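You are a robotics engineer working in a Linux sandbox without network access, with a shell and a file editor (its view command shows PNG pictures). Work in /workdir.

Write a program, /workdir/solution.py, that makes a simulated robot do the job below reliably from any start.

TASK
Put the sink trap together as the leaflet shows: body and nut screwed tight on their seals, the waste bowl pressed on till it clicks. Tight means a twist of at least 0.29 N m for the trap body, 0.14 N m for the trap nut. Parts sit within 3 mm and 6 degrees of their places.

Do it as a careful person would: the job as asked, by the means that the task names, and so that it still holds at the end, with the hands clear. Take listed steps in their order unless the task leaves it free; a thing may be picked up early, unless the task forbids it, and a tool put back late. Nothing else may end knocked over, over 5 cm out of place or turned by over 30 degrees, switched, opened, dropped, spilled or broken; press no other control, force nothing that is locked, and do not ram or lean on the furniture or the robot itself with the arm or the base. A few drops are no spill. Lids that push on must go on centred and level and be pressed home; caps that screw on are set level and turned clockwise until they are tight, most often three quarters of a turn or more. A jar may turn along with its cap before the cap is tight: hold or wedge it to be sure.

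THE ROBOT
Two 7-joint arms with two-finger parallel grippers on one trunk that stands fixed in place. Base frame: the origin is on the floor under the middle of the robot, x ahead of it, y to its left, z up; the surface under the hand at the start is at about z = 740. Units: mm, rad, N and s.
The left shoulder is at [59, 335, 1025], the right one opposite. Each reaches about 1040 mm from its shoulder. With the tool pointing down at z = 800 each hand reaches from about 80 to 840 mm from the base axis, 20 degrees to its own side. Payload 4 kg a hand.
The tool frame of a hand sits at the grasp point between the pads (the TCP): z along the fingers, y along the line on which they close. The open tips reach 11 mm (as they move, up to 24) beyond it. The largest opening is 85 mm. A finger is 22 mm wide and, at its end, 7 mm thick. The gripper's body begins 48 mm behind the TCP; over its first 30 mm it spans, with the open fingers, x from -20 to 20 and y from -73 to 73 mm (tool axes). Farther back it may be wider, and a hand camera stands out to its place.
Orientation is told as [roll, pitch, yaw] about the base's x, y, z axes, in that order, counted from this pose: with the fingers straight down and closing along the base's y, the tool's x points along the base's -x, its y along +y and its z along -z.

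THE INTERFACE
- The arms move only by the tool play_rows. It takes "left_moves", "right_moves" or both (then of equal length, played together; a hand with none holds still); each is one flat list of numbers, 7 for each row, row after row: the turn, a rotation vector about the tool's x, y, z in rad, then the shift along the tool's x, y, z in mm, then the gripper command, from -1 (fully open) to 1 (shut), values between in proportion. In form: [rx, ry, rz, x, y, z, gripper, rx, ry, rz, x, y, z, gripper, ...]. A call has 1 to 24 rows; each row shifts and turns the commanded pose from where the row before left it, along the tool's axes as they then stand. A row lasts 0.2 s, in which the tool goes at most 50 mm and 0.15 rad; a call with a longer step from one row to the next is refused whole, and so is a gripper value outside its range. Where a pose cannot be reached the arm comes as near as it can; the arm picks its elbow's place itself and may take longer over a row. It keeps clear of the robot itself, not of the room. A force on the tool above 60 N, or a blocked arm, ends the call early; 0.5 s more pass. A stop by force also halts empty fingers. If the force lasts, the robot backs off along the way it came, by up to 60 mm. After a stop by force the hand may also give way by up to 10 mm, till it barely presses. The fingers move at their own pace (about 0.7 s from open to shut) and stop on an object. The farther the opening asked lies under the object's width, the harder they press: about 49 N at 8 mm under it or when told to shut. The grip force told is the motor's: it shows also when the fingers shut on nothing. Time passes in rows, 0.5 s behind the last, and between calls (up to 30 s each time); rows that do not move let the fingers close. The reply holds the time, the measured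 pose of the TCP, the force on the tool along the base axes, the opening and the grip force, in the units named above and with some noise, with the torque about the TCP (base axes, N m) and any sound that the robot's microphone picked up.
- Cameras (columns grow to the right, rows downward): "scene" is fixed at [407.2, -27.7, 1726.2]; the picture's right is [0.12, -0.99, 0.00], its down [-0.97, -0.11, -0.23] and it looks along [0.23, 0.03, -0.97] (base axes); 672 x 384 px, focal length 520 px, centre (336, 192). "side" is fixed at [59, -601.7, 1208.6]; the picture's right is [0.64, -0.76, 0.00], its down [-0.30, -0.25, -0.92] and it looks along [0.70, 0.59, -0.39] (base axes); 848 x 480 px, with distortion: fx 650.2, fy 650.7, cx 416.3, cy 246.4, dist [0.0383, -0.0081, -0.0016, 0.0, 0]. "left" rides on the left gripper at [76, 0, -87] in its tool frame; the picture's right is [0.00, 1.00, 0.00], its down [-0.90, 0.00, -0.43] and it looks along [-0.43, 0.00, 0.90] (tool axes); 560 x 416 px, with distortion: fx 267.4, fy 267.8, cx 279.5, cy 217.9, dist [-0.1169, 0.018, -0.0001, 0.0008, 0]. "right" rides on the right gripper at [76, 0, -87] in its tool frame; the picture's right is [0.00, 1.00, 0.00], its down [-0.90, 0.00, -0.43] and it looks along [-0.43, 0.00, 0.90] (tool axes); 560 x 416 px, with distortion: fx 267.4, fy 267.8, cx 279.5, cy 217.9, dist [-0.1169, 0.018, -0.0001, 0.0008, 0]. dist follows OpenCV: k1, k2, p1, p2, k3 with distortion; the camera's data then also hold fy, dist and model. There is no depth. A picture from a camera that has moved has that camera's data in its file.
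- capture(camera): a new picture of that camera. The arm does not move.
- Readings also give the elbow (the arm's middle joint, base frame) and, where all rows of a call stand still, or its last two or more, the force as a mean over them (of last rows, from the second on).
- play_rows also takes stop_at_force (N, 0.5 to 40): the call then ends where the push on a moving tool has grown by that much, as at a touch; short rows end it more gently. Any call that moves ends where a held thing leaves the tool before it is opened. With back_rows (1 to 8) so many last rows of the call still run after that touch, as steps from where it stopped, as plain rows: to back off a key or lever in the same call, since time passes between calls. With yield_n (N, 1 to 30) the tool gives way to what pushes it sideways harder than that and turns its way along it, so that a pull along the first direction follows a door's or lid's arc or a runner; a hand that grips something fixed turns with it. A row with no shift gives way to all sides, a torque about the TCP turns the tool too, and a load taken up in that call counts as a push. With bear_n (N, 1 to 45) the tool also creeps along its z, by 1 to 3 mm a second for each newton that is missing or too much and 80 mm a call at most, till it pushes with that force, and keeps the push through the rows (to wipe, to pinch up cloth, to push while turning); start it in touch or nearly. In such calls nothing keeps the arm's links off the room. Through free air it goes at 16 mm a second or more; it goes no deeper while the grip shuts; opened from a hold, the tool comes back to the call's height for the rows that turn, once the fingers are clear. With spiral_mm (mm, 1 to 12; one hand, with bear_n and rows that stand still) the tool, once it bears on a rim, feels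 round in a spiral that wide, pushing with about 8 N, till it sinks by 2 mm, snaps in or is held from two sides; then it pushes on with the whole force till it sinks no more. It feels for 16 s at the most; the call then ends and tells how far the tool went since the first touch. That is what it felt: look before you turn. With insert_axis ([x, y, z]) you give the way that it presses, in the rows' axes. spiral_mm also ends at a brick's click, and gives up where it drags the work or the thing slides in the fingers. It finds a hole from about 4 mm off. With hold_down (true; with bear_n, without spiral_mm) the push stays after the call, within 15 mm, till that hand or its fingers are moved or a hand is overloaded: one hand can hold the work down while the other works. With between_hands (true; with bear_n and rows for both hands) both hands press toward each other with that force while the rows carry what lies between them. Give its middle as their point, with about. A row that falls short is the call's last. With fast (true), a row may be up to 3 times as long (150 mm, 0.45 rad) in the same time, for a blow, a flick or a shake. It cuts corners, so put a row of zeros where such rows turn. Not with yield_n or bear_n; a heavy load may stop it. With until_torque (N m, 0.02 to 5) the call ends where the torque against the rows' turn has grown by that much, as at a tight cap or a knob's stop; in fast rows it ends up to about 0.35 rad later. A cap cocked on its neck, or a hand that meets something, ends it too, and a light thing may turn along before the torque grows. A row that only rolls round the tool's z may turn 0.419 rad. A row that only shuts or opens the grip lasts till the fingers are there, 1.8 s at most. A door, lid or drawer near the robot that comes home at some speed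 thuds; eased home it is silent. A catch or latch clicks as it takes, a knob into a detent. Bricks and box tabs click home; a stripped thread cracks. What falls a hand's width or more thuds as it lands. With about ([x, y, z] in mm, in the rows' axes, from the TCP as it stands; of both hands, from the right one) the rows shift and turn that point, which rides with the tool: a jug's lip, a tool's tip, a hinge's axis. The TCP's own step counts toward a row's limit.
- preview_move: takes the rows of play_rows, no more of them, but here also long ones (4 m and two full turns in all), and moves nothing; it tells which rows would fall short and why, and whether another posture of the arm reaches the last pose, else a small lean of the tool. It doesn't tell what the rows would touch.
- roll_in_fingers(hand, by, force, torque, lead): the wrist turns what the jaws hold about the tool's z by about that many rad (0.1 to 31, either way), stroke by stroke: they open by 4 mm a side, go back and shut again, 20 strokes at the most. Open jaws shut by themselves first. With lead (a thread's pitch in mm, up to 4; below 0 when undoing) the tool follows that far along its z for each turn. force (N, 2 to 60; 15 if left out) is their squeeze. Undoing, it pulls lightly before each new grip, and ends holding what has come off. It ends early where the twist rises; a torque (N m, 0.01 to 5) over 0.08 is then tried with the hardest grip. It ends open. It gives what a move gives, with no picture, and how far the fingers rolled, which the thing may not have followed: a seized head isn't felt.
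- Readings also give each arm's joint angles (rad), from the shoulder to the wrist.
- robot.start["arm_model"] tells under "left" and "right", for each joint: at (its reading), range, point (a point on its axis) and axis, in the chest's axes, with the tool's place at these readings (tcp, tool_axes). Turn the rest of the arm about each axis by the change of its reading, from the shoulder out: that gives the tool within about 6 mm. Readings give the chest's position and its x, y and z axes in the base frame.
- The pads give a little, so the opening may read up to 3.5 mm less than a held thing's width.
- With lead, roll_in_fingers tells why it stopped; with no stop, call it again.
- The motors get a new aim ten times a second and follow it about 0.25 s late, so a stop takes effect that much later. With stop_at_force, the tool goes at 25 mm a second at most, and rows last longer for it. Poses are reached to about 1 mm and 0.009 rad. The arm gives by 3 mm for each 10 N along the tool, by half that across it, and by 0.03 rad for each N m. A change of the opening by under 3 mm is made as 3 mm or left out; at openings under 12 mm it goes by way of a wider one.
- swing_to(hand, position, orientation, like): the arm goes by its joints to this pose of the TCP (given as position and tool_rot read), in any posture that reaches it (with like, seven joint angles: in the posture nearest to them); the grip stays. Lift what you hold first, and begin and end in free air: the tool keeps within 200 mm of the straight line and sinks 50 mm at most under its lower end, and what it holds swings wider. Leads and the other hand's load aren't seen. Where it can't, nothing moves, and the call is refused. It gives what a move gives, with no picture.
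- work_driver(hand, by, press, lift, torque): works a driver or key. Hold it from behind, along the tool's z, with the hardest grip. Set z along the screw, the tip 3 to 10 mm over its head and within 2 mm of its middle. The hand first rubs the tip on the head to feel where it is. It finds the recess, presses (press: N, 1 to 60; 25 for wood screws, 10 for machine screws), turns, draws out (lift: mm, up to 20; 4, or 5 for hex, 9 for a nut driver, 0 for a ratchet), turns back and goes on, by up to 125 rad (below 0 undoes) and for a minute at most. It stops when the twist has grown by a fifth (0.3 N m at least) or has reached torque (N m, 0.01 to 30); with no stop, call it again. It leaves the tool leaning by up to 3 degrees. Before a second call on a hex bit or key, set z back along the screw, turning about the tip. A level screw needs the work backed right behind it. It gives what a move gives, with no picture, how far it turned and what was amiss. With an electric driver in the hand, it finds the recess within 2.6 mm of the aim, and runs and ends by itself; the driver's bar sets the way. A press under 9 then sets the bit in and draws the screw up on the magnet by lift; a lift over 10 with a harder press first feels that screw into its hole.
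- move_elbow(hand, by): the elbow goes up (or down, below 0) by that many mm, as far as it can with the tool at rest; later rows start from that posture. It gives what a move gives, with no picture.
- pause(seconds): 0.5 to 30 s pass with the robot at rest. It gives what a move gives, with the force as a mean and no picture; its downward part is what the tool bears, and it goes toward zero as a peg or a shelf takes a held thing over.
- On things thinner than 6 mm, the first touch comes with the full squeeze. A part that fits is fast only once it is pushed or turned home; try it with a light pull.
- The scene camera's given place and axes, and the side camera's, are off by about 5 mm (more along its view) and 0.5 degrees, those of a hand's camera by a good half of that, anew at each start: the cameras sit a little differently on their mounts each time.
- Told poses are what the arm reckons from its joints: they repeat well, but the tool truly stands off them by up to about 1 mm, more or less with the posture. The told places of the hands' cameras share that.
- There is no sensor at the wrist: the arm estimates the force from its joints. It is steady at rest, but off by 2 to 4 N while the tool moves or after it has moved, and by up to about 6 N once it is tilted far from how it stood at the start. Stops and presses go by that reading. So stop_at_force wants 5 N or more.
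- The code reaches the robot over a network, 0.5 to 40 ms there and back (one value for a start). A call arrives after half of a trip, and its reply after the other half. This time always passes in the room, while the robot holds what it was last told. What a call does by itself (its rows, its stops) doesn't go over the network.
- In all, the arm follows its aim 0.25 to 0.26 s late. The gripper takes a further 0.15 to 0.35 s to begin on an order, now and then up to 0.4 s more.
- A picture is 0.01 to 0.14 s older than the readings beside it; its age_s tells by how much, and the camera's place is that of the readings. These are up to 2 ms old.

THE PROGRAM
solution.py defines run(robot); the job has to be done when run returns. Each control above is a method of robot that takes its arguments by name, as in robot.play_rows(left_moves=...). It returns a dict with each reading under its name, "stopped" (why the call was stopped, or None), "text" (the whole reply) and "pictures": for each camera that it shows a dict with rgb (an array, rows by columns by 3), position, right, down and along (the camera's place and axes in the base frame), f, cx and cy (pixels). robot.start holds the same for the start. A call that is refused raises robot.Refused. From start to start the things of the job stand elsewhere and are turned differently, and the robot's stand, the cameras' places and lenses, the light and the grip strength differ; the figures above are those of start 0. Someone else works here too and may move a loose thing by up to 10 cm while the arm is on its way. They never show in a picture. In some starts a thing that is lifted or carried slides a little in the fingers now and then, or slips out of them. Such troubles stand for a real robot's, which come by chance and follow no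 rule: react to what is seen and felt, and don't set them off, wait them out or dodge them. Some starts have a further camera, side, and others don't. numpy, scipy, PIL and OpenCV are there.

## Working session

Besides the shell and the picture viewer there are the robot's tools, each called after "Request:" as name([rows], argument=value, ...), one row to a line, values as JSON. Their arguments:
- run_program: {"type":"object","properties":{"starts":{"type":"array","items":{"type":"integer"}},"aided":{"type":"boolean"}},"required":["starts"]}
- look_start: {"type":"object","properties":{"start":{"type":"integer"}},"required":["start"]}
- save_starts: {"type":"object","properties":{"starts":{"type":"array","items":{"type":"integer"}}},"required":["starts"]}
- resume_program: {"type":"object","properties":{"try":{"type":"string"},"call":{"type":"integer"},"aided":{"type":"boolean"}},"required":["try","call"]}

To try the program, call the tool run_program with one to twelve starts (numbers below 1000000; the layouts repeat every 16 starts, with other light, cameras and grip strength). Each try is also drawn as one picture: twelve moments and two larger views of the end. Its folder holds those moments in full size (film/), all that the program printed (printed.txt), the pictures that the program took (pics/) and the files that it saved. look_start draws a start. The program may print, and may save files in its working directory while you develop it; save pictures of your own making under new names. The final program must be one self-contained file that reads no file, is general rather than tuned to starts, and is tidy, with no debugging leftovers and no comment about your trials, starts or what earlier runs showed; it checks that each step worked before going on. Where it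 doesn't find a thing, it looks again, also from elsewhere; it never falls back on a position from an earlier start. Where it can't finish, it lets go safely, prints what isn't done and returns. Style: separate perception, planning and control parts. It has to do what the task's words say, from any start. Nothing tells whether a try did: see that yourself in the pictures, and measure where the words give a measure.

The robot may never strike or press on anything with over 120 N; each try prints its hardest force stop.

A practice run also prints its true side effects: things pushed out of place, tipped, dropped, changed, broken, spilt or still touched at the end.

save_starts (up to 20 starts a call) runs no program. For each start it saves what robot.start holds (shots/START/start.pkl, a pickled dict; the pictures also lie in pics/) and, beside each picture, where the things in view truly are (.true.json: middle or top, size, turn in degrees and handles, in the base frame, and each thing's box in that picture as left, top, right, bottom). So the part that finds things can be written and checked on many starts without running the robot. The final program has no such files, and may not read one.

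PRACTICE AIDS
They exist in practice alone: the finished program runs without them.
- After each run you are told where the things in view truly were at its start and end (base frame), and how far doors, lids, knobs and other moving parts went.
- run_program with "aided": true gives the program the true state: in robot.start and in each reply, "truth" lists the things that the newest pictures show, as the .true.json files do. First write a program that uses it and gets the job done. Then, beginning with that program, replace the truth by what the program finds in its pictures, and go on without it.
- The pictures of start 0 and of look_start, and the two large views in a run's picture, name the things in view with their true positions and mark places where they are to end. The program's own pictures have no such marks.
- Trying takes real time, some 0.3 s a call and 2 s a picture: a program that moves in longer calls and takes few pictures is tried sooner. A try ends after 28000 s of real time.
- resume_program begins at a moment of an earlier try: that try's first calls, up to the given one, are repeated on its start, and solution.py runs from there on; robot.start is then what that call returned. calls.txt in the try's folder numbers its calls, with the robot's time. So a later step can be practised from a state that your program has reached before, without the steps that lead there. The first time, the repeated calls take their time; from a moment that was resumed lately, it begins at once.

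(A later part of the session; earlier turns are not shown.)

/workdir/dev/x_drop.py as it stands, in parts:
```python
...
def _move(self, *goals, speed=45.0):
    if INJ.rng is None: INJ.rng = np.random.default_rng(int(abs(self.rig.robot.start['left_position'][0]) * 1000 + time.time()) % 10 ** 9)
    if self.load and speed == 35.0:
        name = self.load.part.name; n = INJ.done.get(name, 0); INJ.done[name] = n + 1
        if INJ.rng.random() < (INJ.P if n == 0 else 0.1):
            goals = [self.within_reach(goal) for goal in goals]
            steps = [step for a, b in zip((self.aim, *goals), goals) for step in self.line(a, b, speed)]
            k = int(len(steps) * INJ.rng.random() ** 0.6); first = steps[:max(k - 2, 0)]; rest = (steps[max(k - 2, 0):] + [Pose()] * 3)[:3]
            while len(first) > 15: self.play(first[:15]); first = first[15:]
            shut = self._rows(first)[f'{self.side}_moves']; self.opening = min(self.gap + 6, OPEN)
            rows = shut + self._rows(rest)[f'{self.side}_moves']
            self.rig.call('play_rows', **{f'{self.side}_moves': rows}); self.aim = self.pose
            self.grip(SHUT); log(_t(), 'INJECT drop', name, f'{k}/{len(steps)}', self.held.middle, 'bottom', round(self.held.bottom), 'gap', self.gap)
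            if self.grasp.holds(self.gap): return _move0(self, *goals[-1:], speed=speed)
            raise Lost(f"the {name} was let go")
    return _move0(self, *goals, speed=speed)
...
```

Request:
run_program(starts=[32,33,34,35,36,37,38,39,42,43,44,47], aided=true)

```text
start 32: the program ran to its end; ended at 722 s after 471 calls; force stops 0; side effects: none; picture: runs/044_start32/film.png
truly, at the start (base frame, mm): trap cup middle [624.0, -96.0, 767.0], turned -7.0 degrees; cup seal middle [598.0, 141.0, 754.0], turned -92.0 degrees; dip pipe middle [697.0, 123.0, 794.0], turned -92.0 degrees; pipe seal middle [602.0, 237.0, 755.0], turned -92.0 degrees; waste strainer middle [702.0, -248.0, 752.0], turned -96.0 degrees; waste stopper middle [597.0, -332.0, 760.0], turned -96.0 degrees; trap body middle [693.0, 217.0, 781.0], turned -92.0 degrees; trap nut middle [607.0, -236.0, 755.0], turned -96.0 degrees; waste bowl middle [693.0, -339.0, 765.0], turned -96.0 degrees; parts tray middle [650.0, -289.0, 746.0], turned -96.0 degrees; parts tray middle [648.0, 187.0, 746.0], turned -92.0 degrees
truly, at the end (base frame, mm): trap cup middle [419.0, 0.0, 767.0], turned -26.0 degrees; cup seal middle [442.0, 18.0, 769.0], turned -61.0 degrees; dip pipe middle [697.0, 123.0, 794.0], turned -92.0 degrees; pipe seal middle [602.0, 237.0, 755.0], turned -92.0 degrees; waste strainer middle [702.0, -248.0, 752.0], turned -96.0 degrees; waste stopper middle [597.0, -332.0, 760.0], turned -96.0 degrees; trap body middle [693.0, 217.0, 781.0], turned -92.0 degrees; trap nut middle [607.0, -236.0, 755.0], turned -96.0 degrees; waste bowl middle [693.0, -339.0, 765.0], turned -96.0 degrees; parts tray middle [650.0, -289.0, 746.0], turned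 -96.0 degrees; parts tray middle [648.0, 187.0, 746.0], turned -92.0 degrees
set out cup: the trap cup was let go
fit cup seal: the cup seal was let go
fit cup seal: the cup seal was not found
fit cup seal: the cup seal was not found
fit cup seal: the cup seal was not found
fit cup seal: the cup seal was not found
fit cup seal: the cup seal was not found
fit cup seal: the cup seal was not found
fit cup seal: the cup seal was not found
Not done: fit cup seal, fit body, tighten body, turn spout away, fit pipe, fit pipe seal, fit nut, fit bowl, fit strainer, fit stopper, stand clear

start 33: the program ran to its end; ended at 1052 s after 617 calls; force stops 0; side effects: none; picture: runs/044_start33/film.png
truly, at the start (base frame, mm): trap cup middle [539.0, -64.0, 767.0], turned 4.0 degrees; cup seal middle [553.0, 78.0, 754.0], turned -86.0 degrees; dip pipe middle [654.0, 70.0, 794.0], turned -86.0 degrees; pipe seal middle [547.0, 173.0, 755.0], turned -86.0 degrees; waste strainer middle [633.0, -284.0, 752.0], turned -93.0 degrees; waste stopper middle [532.0, -372.0, 760.0], turned -93.0 degrees; trap body middle [639.0, 164.0, 781.0], turned -86.0 degrees; trap nut middle [537.0, -276.0, 755.0], turned -93.0 degrees; waste bowl middle [628.0, -376.0, 765.0], turned -93.0 degrees; parts tray middle [598.0, 129.0, 746.0], turned -86.0 degrees; parts tray middle [583.0, -327.0, 746.0], turned -93.0 degrees; leaflet middle [835.0, -124.0, 873.0], turned -86.0 degrees
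truly, at the end (base frame, mm): trap cup middle [423.0, 0.0, 767.0], turned 3.0 degrees; cup seal middle [423.0, 0.0, 779.0], turned -98.0 degrees; dip pipe middle [423.0, 0.0, 861.0], turned -122.0 degrees; pipe seal middle [423.0, 0.0, 858.0], turned -123.0 degrees; waste strainer middle [633.0, -284.0, 752.0], turned -93.0 degrees; waste stopper middle [532.0, -372.0, 760.0], turned -93.0 degrees; trap body middle [423.0, -14.0, 818.0], turned -87.0 degrees; trap nut middle [713.0, -285.0, 751.0], turned 166.0 degrees; waste bowl middle [628.0, -376.0, 765.0], turned -93.0 degrees; parts tray middle [583.0, -327.0, 746.0], turned -93.0 degrees; parts tray middle [597.0, 129.0, 746.0], turned -86.0 degrees; leaflet middle [835.0, -124.0, 873.0], turned -86.0 degrees
set out cup: the trap cup is no longer where it was
fit cup seal: the cup seal was let go
fit body: the trap body was let go
The trap body is tight: 0.56 N m.
fit pipe seal: the pipe seal was let go
fit nut: the trap nut was let go
fit nut: the jaws did not shut on the trap nut as they should
fit nut: the jaws did not shut on the trap nut as they should
fit nut: the jaws did not shut on the trap nut as they should
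fit nut: the jaws did not shut on the trap nut as they should
fit nut: the jaws did not shut on the trap nut as they should
fit nut: the jaws did not shut on the trap nut as they should
fit nut: the jaws did not shut on the trap nut as they should
Not done: fit nut, fit bowl, fit strainer, fit stopper, stand clear

start 34: the program ran to its end; ended at 637 s after 297 calls; force stops 0; side effects: none; picture: runs/044_start34/film.png
truly, at the start (base frame, mm): trap cup middle [598.0, -34.0, 767.0], turned -38.0 degrees; cup seal middle [579.0, 167.0, 754.0], turned -105.0 degrees; dip pipe middle [671.0, 127.0, 794.0], turned -105.0 degrees; pipe seal middle [604.0, 259.0, 755.0], turned -105.0 degrees; waste strainer middle [685.0, -195.0, 752.0], turned -83.0 degrees; waste stopper middle [602.0, -301.0, 760.0], turned -83.0 degrees; trap body middle [689.0, 220.0, 781.0], turned -105.0 degrees; trap nut middle [590.0, -206.0, 755.0], turned -83.0 degrees; waste bowl middle [697.0, -287.0, 765.0], turned -83.0 degrees; parts tray middle [644.0, -247.0, 746.0], turned -83.0 degrees; parts tray middle [638.0, 200.0, 746.0], turned -105.0 degrees
truly, at the end (base frame, mm): trap cup middle [412.0, 0.0, 767.0], turned -90.0 degrees; cup seal middle [413.0, 0.0, 779.0], turned -122.0 degrees; dip pipe middle [419.0, -113.0, 756.0], turned 31.0 degrees; pipe seal middle [604.0, 259.0, 755.0], turned -105.0 degrees; waste strainer middle [685.0, -195.0, 752.0], turned -83.0 degrees; waste stopper middle [602.0, -301.0, 760.0], turned -83.0 degrees; trap body middle [674.0, 143.0, 769.0], turned -121.0 degrees; trap nut middle [590.0, -206.0, 755.0], turned -83.0 degrees; waste bowl middle [697.0, -287.0, 765.0], turned -83.0 degrees; parts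 tray middle [638.0, 200.0, 746.0], turned -106.0 degrees; parts tray middle [644.0, -247.0, 746.0], turned -83.0 degrees
set out cup: the trap cup was let go
set out cup: the trap cup was let go
fit cup seal: the cup seal was let go
fit cup seal: the cup seal was let go
fit body: the trap body was let go
fit body: there is no way to take the trap body
fit body: there is no way to take the trap body
fit body: there is no way to take the trap body
fit body: there is no way to take the trap body
fit body: there is no way to take the trap body
fit body: there is no way to take the trap body
fit body: there is no way to take the trap body
Not done: fit body, tighten body, turn spout away, fit pipe, fit pipe seal, fit nut, fit bowl, fit strainer, fit stopper, stand clear

start 35: the program ran to its end; ended at 1091 s after 602 calls; force stops 0; side effects: none; picture: runs/044_start35/film.png
truly, at the start (base frame, mm): trap cup middle [625.0, 40.0, 767.0], turned 70.0 degrees; cup seal middle [587.0, 227.0, 754.0], turned -90.0 degrees; dip pipe middle [687.0, 213.0, 794.0], turned -90.0 degrees; pipe seal middle [587.0, 323.0, 755.0], turned -90.0 degrees; waste strainer middle [683.0, -129.0, 752.0], turned -90.0 degrees; waste stopper middle [587.0, -223.0, 760.0], turned -90.0 degrees; trap body middle [679.0, 308.0, 781.0], turned -90.0 degrees; trap nut middle [587.0, -127.0, 755.0], turned -90.0 degrees; waste bowl middle [683.0, -221.0, 765.0], turned -90.0 degrees; parts tray middle [635.0, -175.0, 746.0], turned -90.0 degrees; parts tray middle [635.0, 275.0, 746.0], turned -90.0 degrees; leaflet middle [889.0, -25.0, 873.0], turned -78.0 degrees
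truly, at the end (base frame, mm): trap cup middle [413.0, -3.0, 767.0], turned 78.0 degrees; cup seal middle [412.0, -3.0, 779.0], turned -84.0 degrees; dip pipe middle [412.0, -3.0, 861.0], turned -88.0 degrees; pipe seal middle [412.0, -3.0, 858.0], turned -92.0 degrees; waste strainer middle [683.0, -129.0, 752.0], turned -90.0 degrees; waste stopper middle [587.0, -223.0, 760.0], turned -90.0 degrees; trap body middle [414.0, -16.0, 818.0], turned -86.0 degrees; trap nut middle [413.0, -3.0, 854.0], turned -126.0 degrees; waste bowl middle [461.0, -38.0, 764.0], turned 164.0 degrees; parts tray middle [635.0, 275.0, 746.0], turned -90.0 degrees; parts tray middle [635.0, -175.0, 746.0], turned -90.0 degrees
set out cup: the trap cup was let go
set out cup: the cup did not show clearly from all sides
The trap body is tight: 0.57 N m.
fit pipe: the trap is not where it was
The trap nut is tight: 0.43 N m.
fit bowl: the waste bowl was let go
fit bowl: there is no way to take the waste bowl
fit bowl: there is no way to take the waste bowl
fit bowl: there is no way to take the waste bowl
fit bowl: there is no way to take the waste bowl
fit bowl: there is no way to take the waste bowl
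fit bowl: there is no way to take the waste bowl
fit bowl: there is no way to take the waste bowl
Not done: fit bowl, fit strainer, fit stopper, stand clear

start 36: the program ran to its end; ended at 915 s after 578 calls; force stops 0; side effects: none; picture: runs/044_start36/film.png
truly, at the start (base frame, mm): trap cup middle [622.0, 25.0, 767.0], turned -168.0 degrees; cup seal middle [619.0, 204.0, 754.0], turned -77.0 degrees; dip pipe middle [720.0, 213.0, 794.0], turned -77.0 degrees; pipe seal middle [597.0, 297.0, 755.0], turned -77.0 degrees; waste strainer middle [686.0, -174.0, 752.0], turned -91.0 degrees; waste stopper middle [589.0, -267.0, 760.0], turned -91.0 degrees; trap body middle [691.0, 303.0, 781.0], turned -77.0 degrees; trap nut middle [590.0, -171.0, 755.0], turned -91.0 degrees; waste bowl middle [685.0, -266.0, 765.0], turned -91.0 degrees; parts tray middle [638.0, -219.0, 746.0], turned -91.0 degrees; parts tray middle [655.0, 261.0, 746.0], turned -77.0 degrees
truly, at the end (base frame, mm): trap cup middle [419.0, 0.0, 767.0], turned -173.0 degrees; cup seal middle [419.0, 0.0, 779.0], turned -82.0 degrees; dip pipe middle [419.0, 0.0, 861.0], turned 139.0 degrees; pipe seal middle [787.0, -60.0, 743.0], turned -137.0 degrees; waste strainer middle [686.0, -174.0, 752.0], turned -91.0 degrees; waste stopper middle [589.0, -267.0, 760.0], turned -91.0 degrees; trap body middle [419.0, -13.0, 818.0], turned -89.0 degrees; trap nut middle [590.0, -171.0, 755.0], turned -91.0 degrees; waste bowl middle [685.0, -266.0, 765.0], turned -91.0 degrees; parts tray middle [638.0, -219.0, 746.0], turned -91.0 degrees; parts tray middle [655.0, 261.0, 746.0], turned -77.0 degrees
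set out cup: the trap cup was let go
fit cup seal: the cup seal was let go
fit body: the trap body was let go
The trap body is tight: 0.56 N m.
fit pipe: the dip pipe slipped out of the fingers
fit pipe seal: the pipe seal was let go
fit pipe seal: there is no way to take the pipe seal
fit pipe seal: there is no way to take the pipe seal
fit pipe seal: there is no way to take the pipe seal
fit pipe seal: there is no way to take the pipe seal
fit pipe seal: there is no way to take the pipe seal
fit pipe seal: there is no way to take the pipe seal
fit pipe seal: there is no way to take the pipe seal
Not done: fit pipe seal, fit nut, fit bowl, fit strainer, fit stopper, stand clear

start 37: the program ran to its end; ended at 448 s after 302 calls; force stops 0; side effects: none; picture: runs/044_start37/film.png
truly, at the start (base frame, mm): trap cup middle [596.0, -35.0, 767.0], turned -6.0 degrees; cup seal middle [600.0, 167.0, 754.0], turned -86.0 degrees; dip pipe middle [700.0, 161.0, 794.0], turned -86.0 degrees; pipe seal middle [592.0, 263.0, 755.0], turned -86.0 degrees; waste strainer middle [687.0, -201.0, 752.0], turned -90.0 degrees; waste stopper middle [590.0, -295.0, 760.0], turned -90.0 degrees; trap body middle [685.0, 255.0, 781.0], turned -86.0 degrees; trap nut middle [591.0, -199.0, 755.0], turned -90.0 degrees; waste bowl middle [686.0, -293.0, 765.0], turned -90.0 degrees; parts tray middle [644.0, 219.0, 746.0], turned -86.0 degrees; parts tray middle [639.0, -247.0, 746.0], turned -90.0 degrees; leaflet middle [891.0, 137.0, 873.0], turned -83.0 degrees
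truly, at the end (base frame, mm): trap cup middle [422.0, 1.0, 767.0], turned -23.0 degrees; cup seal middle [457.0, 35.0, 761.0], turned -79.0 degrees; dip pipe middle [700.0, 161.0, 794.0], turned -86.0 degrees; pipe seal middle [592.0, 263.0, 755.0], turned -86.0 degrees; waste strainer middle [687.0, -201.0, 752.0], turned -90.0 degrees; waste stopper middle [590.0, -295.0, 760.0], turned -90.0 degrees; trap body middle [685.0, 255.0, 781.0], turned -86.0 degrees; trap nut middle [591.0, -199.0, 755.0], turned -90.0 degrees; waste bowl middle [686.0, -293.0, 765.0], turned -90.0 degrees; parts tray middle [639.0, -247.0, 746.0], turned -90.0 degrees; parts tray middle [644.0, 219.0, 746.0], turned -86.0 degrees
set out cup: the trap cup was let go
fit cup seal: the cup seal was let go
fit cup seal: there is no way to take the cup seal
fit cup seal: there is no way to take the cup seal
fit cup seal: there is no way to take the cup seal
fit cup seal: there is no way to take the cup seal
fit cup seal: there is no way to take the cup seal
fit cup seal: there is no way to take the cup seal
fit cup seal: there is no way to take the cup seal
Not done: fit cup seal, fit body, tighten body, turn spout away, fit pipe, fit pipe seal, fit nut, fit bowl, fit strainer, fit stopper, stand clear

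start 38: the program ran to its end; ended at 1126 s after 647 calls; force stops 0; side effects: none; picture: runs/044_start38/film.png
truly, at the start (base frame, mm): trap cup middle [566.0, -140.0, 767.0], turned -15.0 degrees; cup seal middle [618.0, 75.0, 754.0], turned -78.0 degrees; dip pipe middle [719.0, 83.0, 794.0], turned -78.0 degrees; pipe seal middle [597.0, 169.0, 755.0], turned -78.0 degrees; waste strainer middle [687.0, -304.0, 752.0], turned -81.0 degrees; waste stopper middle [607.0, -412.0, 760.0], turned -81.0 degrees; trap body middle [690.0, 173.0, 781.0], turned -78.0 degrees; trap nut middle [592.0, -317.0, 755.0], turned -81.0 degrees; waste bowl middle [701.0, -395.0, 765.0], turned -81.0 degrees; parts tray middle [647.0, -357.0, 746.0], turned -81.0 degrees; parts tray middle [654.0, 132.0, 746.0], turned -78.0 degrees
truly, at the end (base frame, mm): trap cup middle [421.0, 0.0, 767.0], turned -43.0 degrees; cup seal middle [421.0, -1.0, 779.0], turned -85.0 degrees; dip pipe middle [421.0, 0.0, 861.0], turned -76.0 degrees; pipe seal middle [421.0, 0.0, 858.0], turned -77.0 degrees; waste strainer middle [421.0, 0.0, 932.0], turned -79.0 degrees; waste stopper middle [421.0, 1.0, 942.0], turned 165.0 degrees; trap body middle [421.0, -14.0, 818.0], turned -89.0 degrees; trap nut middle [421.0, 0.0, 854.0], turned -91.0 degrees; waste bowl middle [421.0, 0.0, 916.0], turned -79.0 degrees; parts tray middle [647.0, -356.0, 746.0], turned -81.0 degrees; parts tray middle [654.0, 132.0, 746.0], turned -78.0 degrees
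set out cup: the trap cup was let go
fit cup seal: the cup seal was let go
fit body: the trap body was let go
The trap body is tight: 0.55 N m.
fit nut: the trap nut was let go
The trap nut is tight: 0.42 N m.
fit strainer: the waste strainer was let go
fit stopper: the waste stopper was let go
fit stopper: the fingers met something on their way round the waste stopper
The trap is put together.

start 39: the program ran to its end; ended at 1052 s after 621 calls; force stops 0; side effects: none; picture: runs/044_start39/film.png
truly, at the start (base frame, mm): trap cup middle [543.0, 25.0, 767.0], turned -78.0 degrees; cup seal middle [598.0, 173.0, 754.0], turned -105.0 degrees; dip pipe middle [691.0, 134.0, 794.0], turned -105.0 degrees; pipe seal middle [622.0, 266.0, 755.0], turned -105.0 degrees; waste strainer middle [683.0, -179.0, 752.0], turned -90.0 degrees; waste stopper middle [587.0, -273.0, 760.0], turned -90.0 degrees; trap body middle [707.0, 228.0, 781.0], turned -105.0 degrees; trap nut middle [587.0, -177.0, 755.0], turned -90.0 degrees; waste bowl middle [683.0, -271.0, 765.0], turned -90.0 degrees; parts tray middle [635.0, -225.0, 746.0], turned -90.0 degrees; parts tray middle [656.0, 208.0, 746.0], turned -105.0 degrees
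truly, at the end (base frame, mm): trap cup middle [415.0, -1.0, 767.0], turned -75.0 degrees; cup seal middle [416.0, 0.0, 779.0], turned -88.0 degrees; dip pipe middle [415.0, -1.0, 861.0], turned -44.0 degrees; pipe seal middle [416.0, -1.0, 858.0], turned -114.0 degrees; waste strainer middle [416.0, -1.0, 932.0], turned -90.0 degrees; waste stopper middle [417.0, 0.0, 942.0], turned -90.0 degrees; trap body middle [415.0, -15.0, 818.0], turned -89.0 degrees; trap nut middle [415.0, -1.0, 854.0], turned -102.0 degrees; waste bowl middle [415.0, -1.0, 916.0], turned -90.0 degrees; parts tray middle [635.0, -225.0, 746.0], turned -90.0 degrees; parts tray middle [656.0, 207.0, 746.0], turned -105.0 degrees
set out cup: the trap cup was let go
fit body: the trap body was let go
The trap body is tight: 0.54 N m.
fit pipe: the dip pipe was let go
The trap nut is tight: 0.45 N m.
The trap is put together.

start 42: the program ran to its end; ended at 1348 s after 784 calls; force stops 0; side effects: none; picture: runs/044_start42/film.png
truly, at the start (base frame, mm): trap cup middle [583.0, 48.0, 767.0], turned 84.0 degrees; cup seal middle [600.0, 188.0, 754.0], turned -98.0 degrees; dip pipe middle [697.0, 161.0, 794.0], turned -98.0 degrees; pipe seal middle [614.0, 283.0, 755.0], turned -98.0 degrees; waste strainer middle [682.0, -200.0, 752.0], turned -84.0 degrees; waste stopper middle [597.0, -304.0, 760.0], turned -84.0 degrees; trap body middle [703.0, 255.0, 781.0], turned -98.0 degrees; trap nut middle [587.0, -208.0, 755.0], turned -84.0 degrees; waste bowl middle [692.0, -291.0, 765.0], turned -84.0 degrees; parts tray middle [655.0, 229.0, 746.0], turned -98.0 degrees; parts tray middle [640.0, -251.0, 746.0], turned -84.0 degrees
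truly, at the end (base frame, mm): trap cup middle [418.0, 5.0, 767.0], turned 72.0 degrees; cup seal middle [418.0, 3.0, 779.0], turned -110.0 degrees; dip pipe middle [418.0, 5.0, 861.0], turned -109.0 degrees; pipe seal middle [418.0, 5.0, 858.0], turned 77.0 degrees; waste strainer middle [418.0, 5.0, 932.0], turned -79.0 degrees; waste stopper middle [418.0, 6.0, 942.0], turned -79.0 degrees; trap body middle [416.0, -8.0, 818.0], turned -100.0 degrees; trap nut middle [418.0, 5.0, 854.0], turned -91.0 degrees; waste bowl middle [418.0, 5.0, 916.0], turned -79.0 degrees; parts tray middle [640.0, -251.0, 746.0], turned -84.0 degrees; parts tray middle [655.0, 229.0, 746.0], turned -98.0 degrees
fit cup seal: the cup seal was let go
fit body: the trap body was let go
The trap body is tight: 0.63 N m.
fit pipe: the dip pipe was let go
fit pipe seal: the pipe seal was let go
The trap nut is tight: 0.37 N m.
fit strainer: the waste strainer was let go
fit strainer: the waste strainer slipped out of the fingers
fit strainer: the fingers met something on their way round the waste strainer
fit strainer: the waste strainer slipped out of the fingers
fit strainer: the waste strainer was let go
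fit stopper: the waste stopper was let go
The trap is put together.

start 43: the program ran to its end; ended at 1954 s after 1054 calls; force stops 0; side effects: trap bowl on the floor; picture: runs/044_start43/film.png
truly, at the start (base frame, mm): trap cup middle [652.0, 49.0, 767.0], turned -21.0 degrees; cup seal middle [647.0, 170.0, 754.0], turned -95.0 degrees; dip pipe middle [745.0, 147.0, 794.0], turned -95.0 degrees; pipe seal middle [655.0, 265.0, 755.0], turned -95.0 degrees; waste strainer middle [738.0, -168.0, 752.0], turned -84.0 degrees; waste stopper middle [651.0, -271.0, 760.0], turned -84.0 degrees; trap body middle [746.0, 242.0, 781.0], turned -95.0 degrees; trap nut middle [642.0, -175.0, 755.0], turned -84.0 degrees; waste bowl middle [747.0, -259.0, 765.0], turned -84.0 degrees; parts tray middle [699.0, 213.0, 746.0], turned -95.0 degrees; parts tray middle [694.0, -218.0, 746.0], turned -84.0 degrees
truly, at the end (base frame, mm): trap cup middle [418.0, -1.0, 767.0], turned -28.0 degrees; cup seal middle [418.0, -1.0, 778.0], turned -105.0 degrees; dip pipe middle [418.0, -1.0, 861.0], turned 163.0 degrees; pipe seal middle [418.0, -1.0, 858.0], turned 84.0 degrees; waste strainer middle [738.0, -168.0, 752.0], turned -84.0 degrees; waste stopper middle [651.0, -271.0, 760.0], turned -84.0 degrees; trap body middle [416.0, -14.0, 818.0], turned -96.0 degrees; trap nut middle [418.0, -1.0, 854.0], turned -105.0 degrees; waste bowl middle [88.0, -324.0, 24.0], turned -51.0 degrees; parts tray middle [694.0, -218.0, 746.0], turned -84.0 degrees; parts tray middle [699.0, 213.0, 746.0], turned -95.0 degrees
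fit body: the trap body was let go
The trap body is tight: 0.61 N m.
fit pipe: the dip pipe was let go
fit pipe: the dip pipe was let go
fit pipe seal: the pipe seal was let go
fit nut: the trap nut was let go
The trap nut is tight: 0.41 N m.
fit bowl: the waste bowl was let go
fit bowl: the waste bowl was not found
fit bowl: the waste bowl was not found
fit bowl: the waste bowl was not found
fit bowl: the waste bowl was not found
fit bowl: the waste bowl was not found
fit bowl: the waste bowl was not found
fit bowl: the waste bowl was not found
Not done: fit bowl, fit strainer, fit stopper, stand clear

start 44: the program ran to its end; ended at 1186 s after 713 calls; force stops 0; side effects: none; picture: runs/044_start44/film.png
truly, at the start (base frame, mm): trap cup middle [613.0, 18.0, 767.0], turned 59.0 degrees; cup seal middle [576.0, 193.0, 754.0], turned -109.0 degrees; dip pipe middle [666.0, 147.0, 794.0], turned -109.0 degrees; pipe seal middle [608.0, 284.0, 755.0], turned -109.0 degrees; waste strainer middle [694.0, -211.0, 752.0], turned -103.0 degrees; waste stopper middle [579.0, -281.0, 760.0], turned -103.0 degrees; trap body middle [690.0, 238.0, 781.0], turned -109.0 degrees; trap nut middle [600.0, -188.0, 755.0], turned -103.0 degrees; waste bowl middle [673.0, -301.0, 765.0], turned -103.0 degrees; parts tray middle [638.0, 222.0, 746.0], turned -109.0 degrees; parts tray middle [637.0, -245.0, 746.0], turned -103.0 degrees
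truly, at the end (base frame, mm): trap cup middle [420.0, -1.0, 767.0], turned 65.0 degrees; cup seal middle [421.0, 0.0, 779.0], turned -70.0 degrees; dip pipe middle [421.0, 0.0, 861.0], turned -107.0 degrees; pipe seal middle [421.0, -1.0, 858.0], turned 123.0 degrees; waste strainer middle [420.0, 0.0, 932.0], turned -101.0 degrees; waste stopper middle [420.0, 0.0, 942.0], turned -90.0 degrees; trap body middle [422.0, -14.0, 818.0], turned -84.0 degrees; trap nut middle [420.0, -1.0, 854.0], turned -104.0 degrees; waste bowl middle [421.0, 0.0, 916.0], turned 20.0 degrees; parts tray middle [637.0, -245.0, 746.0], turned -103.0 degrees; parts tray middle [638.0, 222.0, 746.0], turned -109.0 degrees
set out cup: the trap cup was let go
fit cup seal: the cup seal was let go
The trap body is tight: 0.44 N m.
fit pipe seal: the pipe seal was let go
The trap nut is tight: 0.31 N m.
fit bowl: the waste bowl was let go
fit stopper: the waste stopper was let go
The trap is put together.

start 47: the program ran to its end; ended at 1307 s after 734 calls; force stops 0; side effects: none; picture: runs/044_start47/film.png
truly, at the start (base frame, mm): trap cup middle [616.0, -132.0, 767.0], turned 102.0 degrees; cup seal middle [538.0, 93.0, 754.0], turned -109.0 degrees; dip pipe middle [628.0, 47.0, 794.0], turned -109.0 degrees; pipe seal middle [569.0, 183.0, 755.0], turned -109.0 degrees; waste strainer middle [642.0, -299.0, 752.0], turned -85.0 degrees; waste stopper middle [553.0, -401.0, 760.0], turned -85.0 degrees; trap body middle [651.0, 139.0, 781.0], turned -109.0 degrees; trap nut middle [546.0, -305.0, 755.0], turned -85.0 degrees; waste bowl middle [649.0, -391.0, 765.0], turned -85.0 degrees; parts tray middle [599.0, 123.0, 746.0], turned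 -109.0 degrees; parts tray middle [597.0, -349.0, 746.0], turned -85.0 degrees
truly, at the end (base frame, mm): trap cup middle [418.0, 0.0, 767.0], turned 112.0 degrees; cup seal middle [419.0, 0.0, 779.0], turned -94.0 degrees; dip pipe middle [418.0, 0.0, 861.0], turned -107.0 degrees; pipe seal middle [418.0, 0.0, 858.0], turned -113.0 degrees; waste strainer middle [418.0, 0.0, 932.0], turned -168.0 degrees; waste stopper middle [419.0, 1.0, 942.0], turned -53.0 degrees; trap body middle [417.0, -13.0, 818.0], turned -97.0 degrees; trap nut middle [418.0, 0.0, 854.0], turned -94.0 degrees; waste bowl middle [418.0, 0.0, 916.0], turned -89.0 degrees; parts tray middle [597.0, -349.0, 746.0], turned -85.0 degrees; parts tray middle [599.0, 123.0, 746.0], turned -109.0 degrees; leaflet middle [855.0, -105.0, 873.0], turned -85.0 degrees
set out cup: the trap cup is no longer where it was
fit cup seal: the cup seal was let go
The trap body is tight: 0.57 N m.
fit pipe: the dip pipe was let go
fit pipe seal: the pipe seal was let go
The trap nut is tight: 0.43 N m.
fit strainer: the waste strainer was let go
fit strainer: the jaws did not shut on the waste strainer as they should
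fit strainer: the waste strainer slipped out of the fingers
fit stopper: the waste stopper was let go
The trap is put together.
```

```bash
cd /workdir; grep -h INJECT runs/044_*/log.txt | awk '{print}' | cut -c1-130 | sed 's/INJECT drop//' | sort -k3,4 | awk '{print}' | head -70; cat dev/vt.py; cat dev/sf.py
```

```text
[ 25   45.4]  trap cup 2/9 [ 527.6 -103.9  788.9] bottom 762 gap 0.0
[ 26   46.1]  trap cup 6/11 [480.9 -29.1 788.7] bottom 762 gap 0.0
[ 27   46.6]  trap cup 6/9 [440.4  -4.  788.4] bottom 761 gap 0.0
[ 26   46.7]  trap cup 8/9 [420.   -0.2 789.1] bottom 762 gap 0.0
[ 26   46.9]  trap cup 6/9 [442.1   2.9 788.4] bottom 761 gap 0.0
[ 26   47.5]  trap cup 5/6 [420.   -0.3 789.4] bottom 762 gap 0.0
[ 26   48.3]  trap cup 6/10 [462.2   5.3 789.6] bottom 763 gap 0.0
[ 28   48.7]  trap cup 2/10 [582.6  30.  789. ] bottom 762 gap 0.0
[ 59   98.4]  trap cup 4/5 [420.1  -0.2 788.6] bottom 761 gap 0.0
[ 68  140.1]  cup seal 12/18 [470.1  51.2 810.6] bottom 808 gap 0.0
[ 94  181.9]  cup seal 15/17 [426.3   5.5 811.1] bottom 809 gap 0.0
[ 95  182.1]  cup seal 8/16 [486.3  26.7 789. ] bottom 787 gap 0.0
[ 99  184.5]  cup seal 6/17 [474.4  62.6 766.3] bottom 764 gap 0.0
[ 99  187.1]  cup seal 6/19 [497.7  84.3 765. ] bottom 763 gap 0.0
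[102  191.9]  cup seal 15/16 [423.1  -0.3 811.2] bottom 809 gap 0.0
[109  245.5]  cup seal 11/14 [433.7  14.1 809.8] bottom 808 gap 0.0
[113  225.8]  cup seal 9/14 [475.5  30.  810.1] bottom 808 gap 0.0
[126  224.5]  cup seal 8/17 [464.9  51.7 774.1] bottom 772 gap 0.0
[148  252.2]  cup seal 8/11 [429.1  16.9 810.5] bottom 808 gap 0.0
[282  471.4]  dip pipe 23/24 [417.1  -0.6 918.6] bottom 869 gap 0.0
[302  488.3]  dip pipe 1/22 [664.1 141.3 812.3] bottom 762 gap 0.0
[318  529.7]  dip pipe 9/13 [389.4 240.6 779.8] bottom 764 gap 0.0
[327  575.5]  dip pipe 8/18 [476.5  11.7 822.4] bottom 772 gap 0.0
[332  549.4]  dip pipe 5/22 [580.2  79.7 812.1] bottom 762 gap 0.0
[335  546.8]  dip pipe 12/23 [465.1  37.9 812.7] bottom 763 gap 32.7
[350  560.0]  pipe seal 17/25 [469.6  73.1 904.3] bottom 902 gap 0.0
[371  571.7]  pipe seal 20/25 [465.   64.1 928.4] bottom 926 gap 0.0
[375  647.9]  pipe seal 17/20 [434.4  19.6 928. ] bottom 925 gap 0.0
[387  661.3]  pipe seal 6/20 [476.3  68.9 766.6] bottom 764 gap 0.0
[398  663.8]  pipe seal 18/26 [476.   65.7 905. ] bottom 902 gap 0.0
[448  764.0]  pipe seal 24/26 [423.5   4.6 926.8] bottom 924 gap 0.0
[108  187.0]  trap body 17/25 [481.1  45.9 821.7] bottom 785 gap 0.0
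[129  209.3]  trap body 12/23 [484.3  61.5 799.3] bottom 762 gap 0.0
[142  231.1]  trap body 2/25 [688.6 223.1 798.7] bottom 762 gap 0.0
[162  261.0]  trap body 12/28 [561.2 169.7 814.2] bottom 777 gap 0.0
[165  266.6]  trap body 2/24 [656.3 164.6 798.9] bottom 762 gap 0.0
[176  305.2]  trap body 10/19 [549.8 101.2 798.8] bottom 762 gap 0.0
[220  345.2]  trap body 12/25 [590.7 147.6 858.9] bottom 822 gap 0.0
[409  655.7]  trap nut 12/26 [470.4 -92.5 779. ] bottom 768 gap 0.0
[454  766.4]  trap nut 22/23 [423.   -0.6 935.4] bottom 924 gap 0.0
[479  771.1]  trap nut 8/22 [488.8 -55.9 773.5] bottom 762 gap 0.0
[500  890.2]  waste bowl 11/25 [480.6 -56.8 787. ] bottom 766 gap 5.9
[507  857.0]  waste bowl 26/27 [420.9   0.4 945.1] bottom 924 gap 0.0
[556  981.3]  waste bowl 22/28 [487.3 -56.3 945.2] bottom 924 gap 0.0
[579 1000.5]  waste stopper 27/31 [444.7 -52.3 968.7] bottom 953 gap 0.0
[661 1108.0]  waste stopper 11/25 [472.1 -89.1 800.2] bottom 784 gap 0.0
[684 1230.7]  waste stopper 24/29 [445.3 -83.5 969.5] bottom 953 gap 0.0
[733 1270.1]  waste stopper 11/27 [469.5 -85.1 777.3] bottom 761 gap 0.0
[516  887.1]  waste strainer 15/26 [497.9 -59.9 881.7] bottom 873 gap 0.0
[523  918.2]  waste strainer 11/29 [500.1 -89.8 769.8] bottom 761 gap 0.0
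[548  984.0]  waste strainer 26/28 [422.3  -6.3 958.2] bottom 950 gap 0.0
[627 1080.5]  waste strainer 14/16 [416.8  -4.8 959. ] bottom 950 gap 0.0
import sys, glob, pickle, json, time, os
src = ''.join(open(f).read() for f in sorted(glob.glob('/workdir/src/[0-9]*.py')))
exec(compile(src, 'sol', 'exec'))
np.set_printoptions(suppress=True, linewidth=200, precision=2)
BY = {p.name: p for p in PARTS}
def load013(f):
    d = pickle.load(open(f, 'rb'))
    v = View(d['pic'], [Gripper(Pose(d['p'], d['R']), d['gap'])]); v.raw = d['pic']['rgb']
    return v, d['truth']
def rep_hands(rep):
    return [Gripper(Pose(rep[h + '_position'], Rotation.from_euler('xyz', rep[h + '_tool_rot']).as_matrix() @ FINGERS_DOWN), rep[h + '_finger_gap']) for h in ('left', 'right')]
def truth_pose(t):
    c = np.array(t['centre'], float); yaw = np.radians(t['yaw']); part = BY[t['name']]
    z = t['foot_top_z'][0]
    if part is BODY: c -= 13.5 * level(yaw)
    return Placed(part, upright(c[0], c[1], z, yaw))
def draw(view, placeds, others=(), box=None, s=3, hands=False):
    im = np.clip(getattr(view, 'raw', view.rgb), 0, 255).astype(np.uint8)
    if box is None:
        uv = np.concatenate([view.project(p.skin) for p in placeds]); c = (uv.min(0) + uv.max(0)) / 2; r = (uv.max(0) - uv.min(0)).max() / 2 + 15
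        box = (c[0] - r, c[1] - r, 2 * r, 2 * r); s = s / (2 * r) if s > 20 else s
    x0, y0, w, h = box
    M = np.array([[s, 0, -x0 * s], [0, s, -y0 * s]], float)
    im = cv2.warpAffine(im, M, (int(round(w * s)), int(round(h * s))), flags=cv2.INTER_CUBIC)
    for p in placeds:
        e = view.edges(p, [o for o in [*others, *placeds] if o is not p])
        if not len(e.local): continue
        uv = view.project(p.pose.to_world(e.local))
        off, cert = view.find_edges(p.part.tone, uv, e.normals, 2)
        for q, o, c, wt in zip(uv, off, cert, e.weights):
            q = (q - [x0, y0]) * s
            col = (0, 255, 0) if c * np.exp(-(o / 1.2) ** 2) > 0.4 else (255, 0, 255)
            cv2.circle(im, (int(q[0] * 16), int(q[1] * 16)), 20 if wt > 0.45 else 12, col, -1, cv2.LINE_AA, 4)
    if hands:
        for g in view.hands:
            for lo, hi in g.boxes(False):
                for a in range(3):
                    for i in (0, 1):
                        for j in (0, 1):
                            P = np.zeros((12, 3)); P[:, a] = np.linspace(lo[a], hi[a], 12); P[:, (a + 1) % 3] = (lo, hi)[i][(a + 1) % 3]; P[:, (a + 2) % 3] = (lo, hi)[j][(a + 2) % 3]
                            P = g.pose.to_world(P); P = P[view.camera.to_local(P)[:, 2] > 15]
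                            if len(P) > 1: cv2.polylines(im, [((view.project(P) - [x0, y0]) * s).astype(np.int32)], False, (0, 255, 255), 1)
    return im
def mosaic(ims, cols, out='/workdir/view/a.png'):
    w = max(i.shape[1] for i in ims); h = max(i.shape[0] for i in ims)
    W = np.zeros((h * ((len(ims) + cols - 1) // cols), w * cols, 3), np.uint8)
    for k, i in enumerate(ims): W[(k // cols) * h:(k // cols) * h + i.shape[0], (k % cols) * w:(k % cols) * w + i.shape[1]] = i
    cv2.imwrite(out, W[:, :, ::-1])
def label(im, text):
    cv2.putText(im, text, (3, 14), 0, 0.45, (0, 0, 0), 3, cv2.LINE_AA); cv2.putText(im, text, (3, 14), 0, 0.45, (255, 255, 0), 1, cv2.LINE_AA); return im
def loadv(f):
    d = pickle.load(open(f, 'rb'))
    rgb = cv2.imdecode(d['rgb'], cv2.IMREAD_UNCHANGED); p, R = d['camera']
    pic = dict(position=p, right=R[:, 0], down=R[:, 1], along=R[:, 2], f=d['focal'][0], fy=d['focal'][1], cx=d['centre'][0], cy=d['centre'][1], dist=d['dist'], rgb=rgb)
    v = View(pic, [Gripper(Pose(a, b), g) for a, b, g in d['hands']], d['slack']); v.raw = rgb; v.truth = d['truth']; v.tag = os.path.basename(f)[1:-4]
    return v
def loadfits(run):
    out = []; f = open(f'{run}/fits.pkl', 'rb')
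    while True:
        try: name, tags, S = pickle.load(f)
        except EOFError: return out
        out.append((name, tags, [Sighting(Placed(BY[n] if isinstance(n, str) else assembly(tuple(BY[q] for q in n)), Pose(p, R)), s) for (n, p, R), s in S]))
def _dec(x):
    if isinstance(x, tuple) and x[0] == 'Placed': return Placed(BY[x[1]] if isinstance(x[1], str) else assembly(tuple(BY[q] for q in x[1])), Pose(x[2], x[3]))
    if isinstance(x, tuple) and x[0] == 'Pose': return Pose(x[1], x[2])
    if isinstance(x, tuple) and x[0] == 'Part': return BY[x[1]]
    if isinstance(x, list): return [_dec(q) for q in x]
    return x
def loadargs(run):
    out = []; f = open(f'{run}/args.pkl', 'rb')
    while True:
        try: name, tags, a, k = pickle.load(f)
        except EOFError: return out
        out.append((name, tags, _dec(a), {q: _dec(w) for q, w in k.items()}))
def terr(pl, truth):
    name = pl.part.name if pl.part.name != 'trap' else 'trap cup'
    t = truth.get(name)
    if not t: return np.full(3, np.nan), np.nan
    c = np.array(t['centre'], float); mid = pl.middle if pl.part.name != 'trap' else pl.pose.p + [0, 0, 27]
    if name == 'trap body': mid = pl.pose.to_world([13.5, 0, 37])
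    return mid - c, t['tilt']
"""sf.py run call... : zoomed pictures (raw and with edges) of the last thing in the fit that ends with that call"""
exec(open('/workdir/dev/vt.py').read())
run = glob.glob('/workdir/runs/' + sys.argv[1])[0]; F = loadfits(run); ims = []
for a in sys.argv[2:]:
    n, tags, S = [f for f in F if any(int(t[:-1]) == int(a) for t in f[1])][-1]
    P = [s.placed for s in S]
    for t in tags[:2]:
        v = loadv(f'{run}/v{t}.pkl'); c = v.project(P[-1].middle); r = max(np.abs(v.project(P[-1].skin) - c).max() + 15, 40)
        box = (c[0] - r, c[1] - r, 2 * r, 2 * r); s = 360 / (2 * r)
        ims += [label(draw(v, [], box=box, s=s), t), label(draw(v, P, box=box, s=s), ' '.join(f'{q.score:.2f}' for q in S))]
mosaic(ims, 4)
```

```bash
cd /workdir; for s in 32 33 34 35 36 37 43; do echo "=== $s"; awk '/INJECT/{buf=""} {buf=buf "\n" $0} END{print buf}' runs/044_start$s/log.txt | grep -v ">>>\|=====" | head -12 | cut -c1-210; done; ls runs/044_start32/film | head -20
```

```text
=== 32

[102  191.9] INJECT drop cup seal 15/16 [423.1  -0.3 811.2] bottom 809 gap 0.0
[102  191.9] TROUBLE the cup seal was let go
[109  198.1]   and_rider 108l,109r 0.4s: trap 0.79 [418.3   0.5 739.9] tilt0.0 err[-0.7  0.5 -0.1] tt0 || seal 0.15 [426.8   1.4 775.9] tilt19.7 err[-15.8 -17.2   9.1] tt80
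[119  212.3]   search 115l,117l,119l 0.4s: 
[151  254.8]   search 125l,127r,129l,131r,133l,135r,137l,139r,141l,143r,145l,147r,149l,151r 5.3s: 
[151  254.8] TROUBLE the cup seal was not found
[162  274.7]   and_rider 161l,162r 0.5s: trap 0.79 [418.6   0.4 739.9] tilt0.0 err[-0.4  0.4 -0.1] tt0 || seal 0.17 [427.1   0.  776.6] tilt18.8 err[-15.4 -18.5   9.9] tt80
[171  287.8]   search 167l,169l,171l 0.2s: 
[203  330.3]   search 177l,179r,181l,183r,185l,187r,189l,191r,193l,195r,197l,199r,201l,203r 4.6s: 
[203  330.3] TROUBLE the cup seal was not found
[214  350.2]   and_rider 213l,214r 0.4s: trap 0.77 [418.8   0.2 739.9] tilt0.0 err[-0.2  0.2 -0.1] tt0 || seal 0.11 [425.6  -1.6 779.2] tilt19.7 err[-17.  -20.1  12.5] tt80
=== 33

[454  766.4] INJECT drop trap nut 22/23 [423.   -0.6 935.4] bottom 924 gap 0.0
[454  766.4] TROUBLE the trap nut was let go
[461  772.1]   and_rider 460r,461l 1.4s: trap 0.62 [421.4  -1.9 739.8] tilt0.0 sp-89 err[ 0.4 -0.9 -0.2] tt0 || nut 0.39 [419.9   0.2 842.4] tilt6.2 err[-292.7  286.3  102.3] tt180
[463  772.1]   and_rider 462r,463l 0.6s: trap 0.63 [421.4  -1.8 739.9] tilt0.0 sp-89 err[ 0.4 -0.8 -0.1] tt0 || nut 0.40 [421.4  -1.7 842.5] tilt0.6 err[-291.7  283.3  102.4] tt180
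   ! [471  798.2] roll r n0 {'by': 9.0, 'force': 20, 'lead': 3.0, 'torque': 0.2} [421.2, -0.7, 870.4] [0.002, -0.002, -0.038] F[0.0, 0.1, -1.4] T-0.08 g58.3 the twist at the wrist rose to the torque asked for f
[472  800.0] TROUBLE the jaws did not shut on the trap nut as they should
[482  809.9]   and_rider 481r,482l 1.4s: trap 0.63 [421.5  -1.6 739.9] tilt0.0 sp-89 err[-0.5 -0.6 -0.1] tt0 || nut 0.42 [421.1  -1.9 842.5] tilt9.7 err[-291.9  285.   102.3] tt180
[484  809.9]   and_rider 483r,484l 0.5s: trap 0.63 [421.5  -1.4 740. ] tilt0.0 sp-89 err[-0.5 -0.4 -0. ] tt0 || nut 0.38 [421.4  -1.2 841.6] tilt0.8 err[-291.8  283.7  101.5] tt180
   ! [494  837.7] roll r n0 {'by': 9.0, 'force': 20, 'lead': 3.0, 'torque': 0.2} [421.1, -0.7, 868.9] [0.0, -0.002, -0.044] F[0.1, -0.3, -1.0] T0.03 g58.3 the twist at the wrist rose to the torque asked for fin
[495  839.5] TROUBLE the jaws did not shut on the trap nut as they should
[505  849.6]   and_rider 504r,505l 1.3s: trap 0.62 [422.2  -1.3 739.9] tilt0.0 sp-89 err[ 0.2 -0.3 -0.1] tt0 || nut 0.35 [421.6   0.9 843.6] tilt8.6 err[-291.2  287.5  103.4] tt180
=== 34

[220  345.2] INJECT drop trap body 12/25 [590.7 147.6 858.9] bottom 822 gap 0.0
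[220  345.2] TROUBLE the trap body was let go
[231  355.5]   search 227l,229l,231l 20.0s: body 0.63 [650.7 172.2 775.9] tilt96.1 sp-121 err[ 1.7 -0.4 -0.1] tt94 || body 0.63 [650.3 172.3 776.3] tilt96.0 sp-122 err[ 1.2 -0.4  0.4] tt94
[231  355.5]   d_leaning 227l,229l,231l 3.8s: body 0.67 [650.7 172.2 775.9] tilt96.1 sp-121 err[ 1.7 -0.4 -0.1] tt94
[231  355.5]   d_leaning 227l,229l,231l 3.9s: body 0.67 [650.6 172.2 775.9] tilt96.1 sp-121 err[ 1.6 -0.4 -0.1] tt94
[237  385.3]   search 233l,235l,237l 23.1s: body 0.59 [650.  172.9 775. ] tilt95.3 sp-122 err[ 0.9  0.  -0.3] tt94 || body 0.29 [694.2 197.2 772.2] tilt98.8 sp19 err[  0.8  25.6 -15.7] tt94
[237  385.3]   d_leaning 233l,235l,237l 3.4s: body 0.64 [650.  172.8 775.4] tilt95.4 sp-122 err[ 0.9 -0.1  0. ] tt94
[237  385.3]   d_leaning 233l,235l,237l 3.0s: body 0.29 [695.4 196.9 768.1] tilt99.5 sp-39 err[ 9.9 16.3 -3.8] tt94
[237  385.3] TROUBLE there is no way to take the trap body
[246  421.2]   search 242l,244l,246l 23.4s: body 0.67 [650.4 172.7 775.7] tilt95.5 sp-122 err[ 1.3 -0.1  0.1] tt94 || body 0.27 [585.5 178.9 774.3] tilt84.5 sp141 err[-81.1  73.4  -4.3] tt94
[246  421.2]   d_leaning 242l,244l,246l 3.5s: body 0.67 [650.3 172.7 775.5] tilt95.6 sp-122 err[ 1.2 -0.1 -0.1] tt94
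=== 35

[500  890.2] INJECT drop waste bowl 11/25 [480.6 -56.8 787. ] bottom 766 gap 5.9
[500  890.2] TROUBLE the waste bowl was let go
[514  909.9]   search 510r,512r,514r 6.1s: bowl 0.64 [445.9 -50.8 758.7] tilt75.4 err[-0.4  1.1 -0. ] tt75 || bowl 0.26 [476.8 -53.2 772.3] tilt105.1 err[4.2 1.3 2.8] tt75
[514  909.9]   d_leaning 510r,512r,514r 1.0s: bowl 0.64 [445.9 -50.8 758.8] tilt75.3 err[-0.4  1.1  0.1] tt75
[514  909.9]   d_leaning 510r,512r,514r 1.0s: bowl 0.31 [472.1 -55.2 771.5] tilt97.8 err[0.8 0.7 4.6] tt75
[514  909.9] TROUBLE there is no way to take the waste bowl
[528  940.6]   search 524r,526r,528r 7.9s: bowl 0.68 [446.3 -50.8 758.6] tilt75.1 err[-0.1  1.1  0. ] tt75 || bowl 0.40 [488.4 -29.2 777.6] tilt107.3 err[7.5 7.5 7.3] tt75
[528  940.6]   d_leaning 524r,526r,528r 1.0s: bowl 0.68 [446.3 -50.8 758.5] tilt75.1 err[-0.   1.1 -0.1] tt75
[528  940.6]   d_leaning 524r,526r,528r 1.0s: bowl 0.38 [488.5 -30.3 777.4] tilt107.4 err[7.6 6.3 7.2] tt75
[528  940.6] TROUBLE there is no way to take the waste bowl
[541  966.8]   search 537r,539r,541r 10.6s: bowl 0.67 [446.  -50.8 759.3] tilt75.1 err[-0.4  1.2  0.6] tt75 || bowl 0.32 [487.7 -29.3 776.9] tilt105.5 err[6.6 7.4 7.3] tt75
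=== 36

[448  764.0] INJECT drop pipe seal 24/26 [423.5   4.6 926.8] bottom 924 gap 0.0
[448  764.0] TROUBLE the pipe seal was let go
[455  769.5]   and_rider 454l,455r 0.8s: trap 0.64 [419.1  -0.5 739.9] tilt0.0 sp-88 err[ 0.1 -0.5 -0.1] tt0 || seal 0.00 [427.   -0.5 893.8] tilt0.1 err[-360.    59.5  153.6] tt180
[465  785.4]   search 461l,463l,465l 0.2s: 
[497  829.3]   search 471l,473r,475l,477r,479l,481r,483l,485r,487l,489r,491l,493r,495l,497r 4.0s: seal 0.79 [787.4 -58.7 740.6] tilt0.0 err[0.4 1.3 0.4] tt180 || seal 0.03 [356.1 615.9 751.7] tilt0.0 err[-430.9
[504  843.1]   search 500r,502r,504r 0.2s: seal 0.82 [787.4 -58.5 739.7] tilt0.0 err[ 0.4  1.5 -0.5] tt180
[504  843.1]   d_leaning 500r,502r,504r 0.2s: seal 0.79 [787.3 -58.6 739.7] tilt1.0 err[ 0.2  1.4 -0.5] tt180
[504  843.1] TROUBLE there is no way to take the pipe seal
[515  852.6]   search 511r,513r,515r 0.2s: seal 0.83 [787.2 -58.3 739.5] tilt0.0 err[ 0.2  1.7 -0.7] tt180
[515  852.6]   d_leaning 511r,513r,515r 0.2s: seal 0.81 [787.  -58.5 739.8] tilt1.1 err[-0.1  1.5 -0.4] tt180
[515  852.6] TROUBLE there is no way to take the pipe seal
=== 37

[ 94  181.9] INJECT drop cup seal 15/17 [426.3   5.5 811.1] bottom 809 gap 0.0
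[ 94  181.9] TROUBLE the cup seal was let go
[101  188.3]   and_rider 100l,101r 0.4s: trap 0.81 [421.9  -0.7 740. ] tilt0.0 err[-0.1 -1.7 -0. ] tt0 || seal 0.00 [416.1  -3.8 792.1] tilt19.8 err[-40.9 -39.6  33.3] tt42
[111  202.7]   search 107l,109l,111l 0.4s: seal 0.10 [448.7  27.2 750.7] tilt0.0 err[-8.3 -7.8 -8. ] tt42 || seal 0.05 [472.9  42.6 742. ] tilt0.0 err[ 15.9   7.6 -16.7] tt42
[111  202.7]   d_leaning 107l,109l,111l 0.3s: seal 0.24 [454.5  28.6 748.6] tilt20.4 err[ -2.   -5.8 -10.2] tt42
[111  202.7]   d_leaning 107l,109l,111l 0.4s: seal 0.33 [467.   34.5 738. ] tilt31.7 err[ 11.    0.2 -21. ] tt42
[143  246.6]   search 117l,119r,121l,123r,125l,127r,129l,131r,133l,135r,137l,139r,141l,143r 5.6s: seal 0.21 [452.1  29.6 751.8] tilt0.0 err[-4.9 -5.4 -6.8] tt42
[150  259.4]   search 146l,148l,150l 0.4s: seal 0.10 [457.1  29.3 742. ] tilt0.0 err[  0.1  -5.7 -16.6] tt42 || seal 0.09 [466.4  39.2 751.9] tilt0.0 err[ 9.4  4.2 -6.8] tt42
[150  259.4]   d_leaning 146l,148l,150l 0.3s: seal 0.81 [456.3  32.2 758.2] tilt41.3 err[ 0.5 -1.8 -1. ] tt42
[150  259.4]   d_leaning 146l,148l,150l 0.2s: seal 0.80 [456.5  32.3 757.7] tilt41.1 err[ 0.7 -1.7 -1.5] tt42
[150  259.4] TROUBLE there is no way to take the cup seal
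=== 43

[556  981.3] INJECT drop waste bowl 22/28 [487.3 -56.3 945.2] bottom 924 gap 0.0
[556  981.3] TROUBLE the waste bowl was let go
[569  998.0]   search 565r,567r,569r 3.5s: bowl 0.00 [495.5  -2.3 769.5] tilt75.6 err[393.  307.5 750.7] tt75 || bowl 0.00 [467.2  -4.6 763.8] tilt88.5 err[393.2 303.9 740.4] tt75
[569  998.0]   d_leaning 565r,567r,569r 1.3s: bowl 0.00 [492.9  -2.7 765.2] tilt75.1 err[390.6 307.1 746.5] tt75
[569  998.0]   d_leaning 565r,567r,569r 1.6s: bowl 0.00 [460.9   1.4 757. ] tilt81.1 err[386.8 310.1 736.2] tt75
[601 1047.8]   search 575l,577r,579l,581r,583l,585r,587l,589r,591l,593r,595l,597r,599l,601r 22.5s: bowl 0.44 [378.4 625.1 777.3] tilt119.8 err[290.5 931.  742.9] tt75 || bowl 0.24 [358.6 639.  770.1] tilt82.0 e
[608 1078.4]   search 604l,606l,608l 5.6s: bowl 0.18 [352.4 655.9 754.6] tilt72.3 err[276.7 995.6 737. ] tt75 || bowl 0.17 [361.  650.1 765. ] tilt97.3 err[273.1 994.8 738.4] tt75
[608 1078.4]   d_leaning 604l,606l,608l 1.4s: bowl 0.12 [354.3 655.9 751.2] tilt72.3 err[278.6 995.6 733.5] tt75
[608 1078.4]   d_leaning 604l,606l,608l 0.8s: bowl 0.14 [355.2 691.  755.8] tilt82.6 err[267.2 994.3 734.5] tt75
[614 1089.4]   search 610l,612l,614l 4.3s: bowl 0.19 [334.8 668.6 756.5] tilt73.1 err[ 261.3 1006.4  738.6] tt75 || bowl 0.17 [332.8 736.3 741.5] tilt0.0 err[ 244.8 1060.3  738.4] tt75
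[614 1089.4]   d_leaning 610l,612l,614l 0.7s: bowl 0.11 [341.2 664.2 753. ] tilt72.7 err[ 265.4 1004.   735.3] tt75
00_0s.png
01_35s.png
02_62s.png
03_93s.png
04_126s.png
05_169s.png
06_230s.png
07_291s.png
08_367s.png
09_456s.png
10_593s.png
11_722s.png
```

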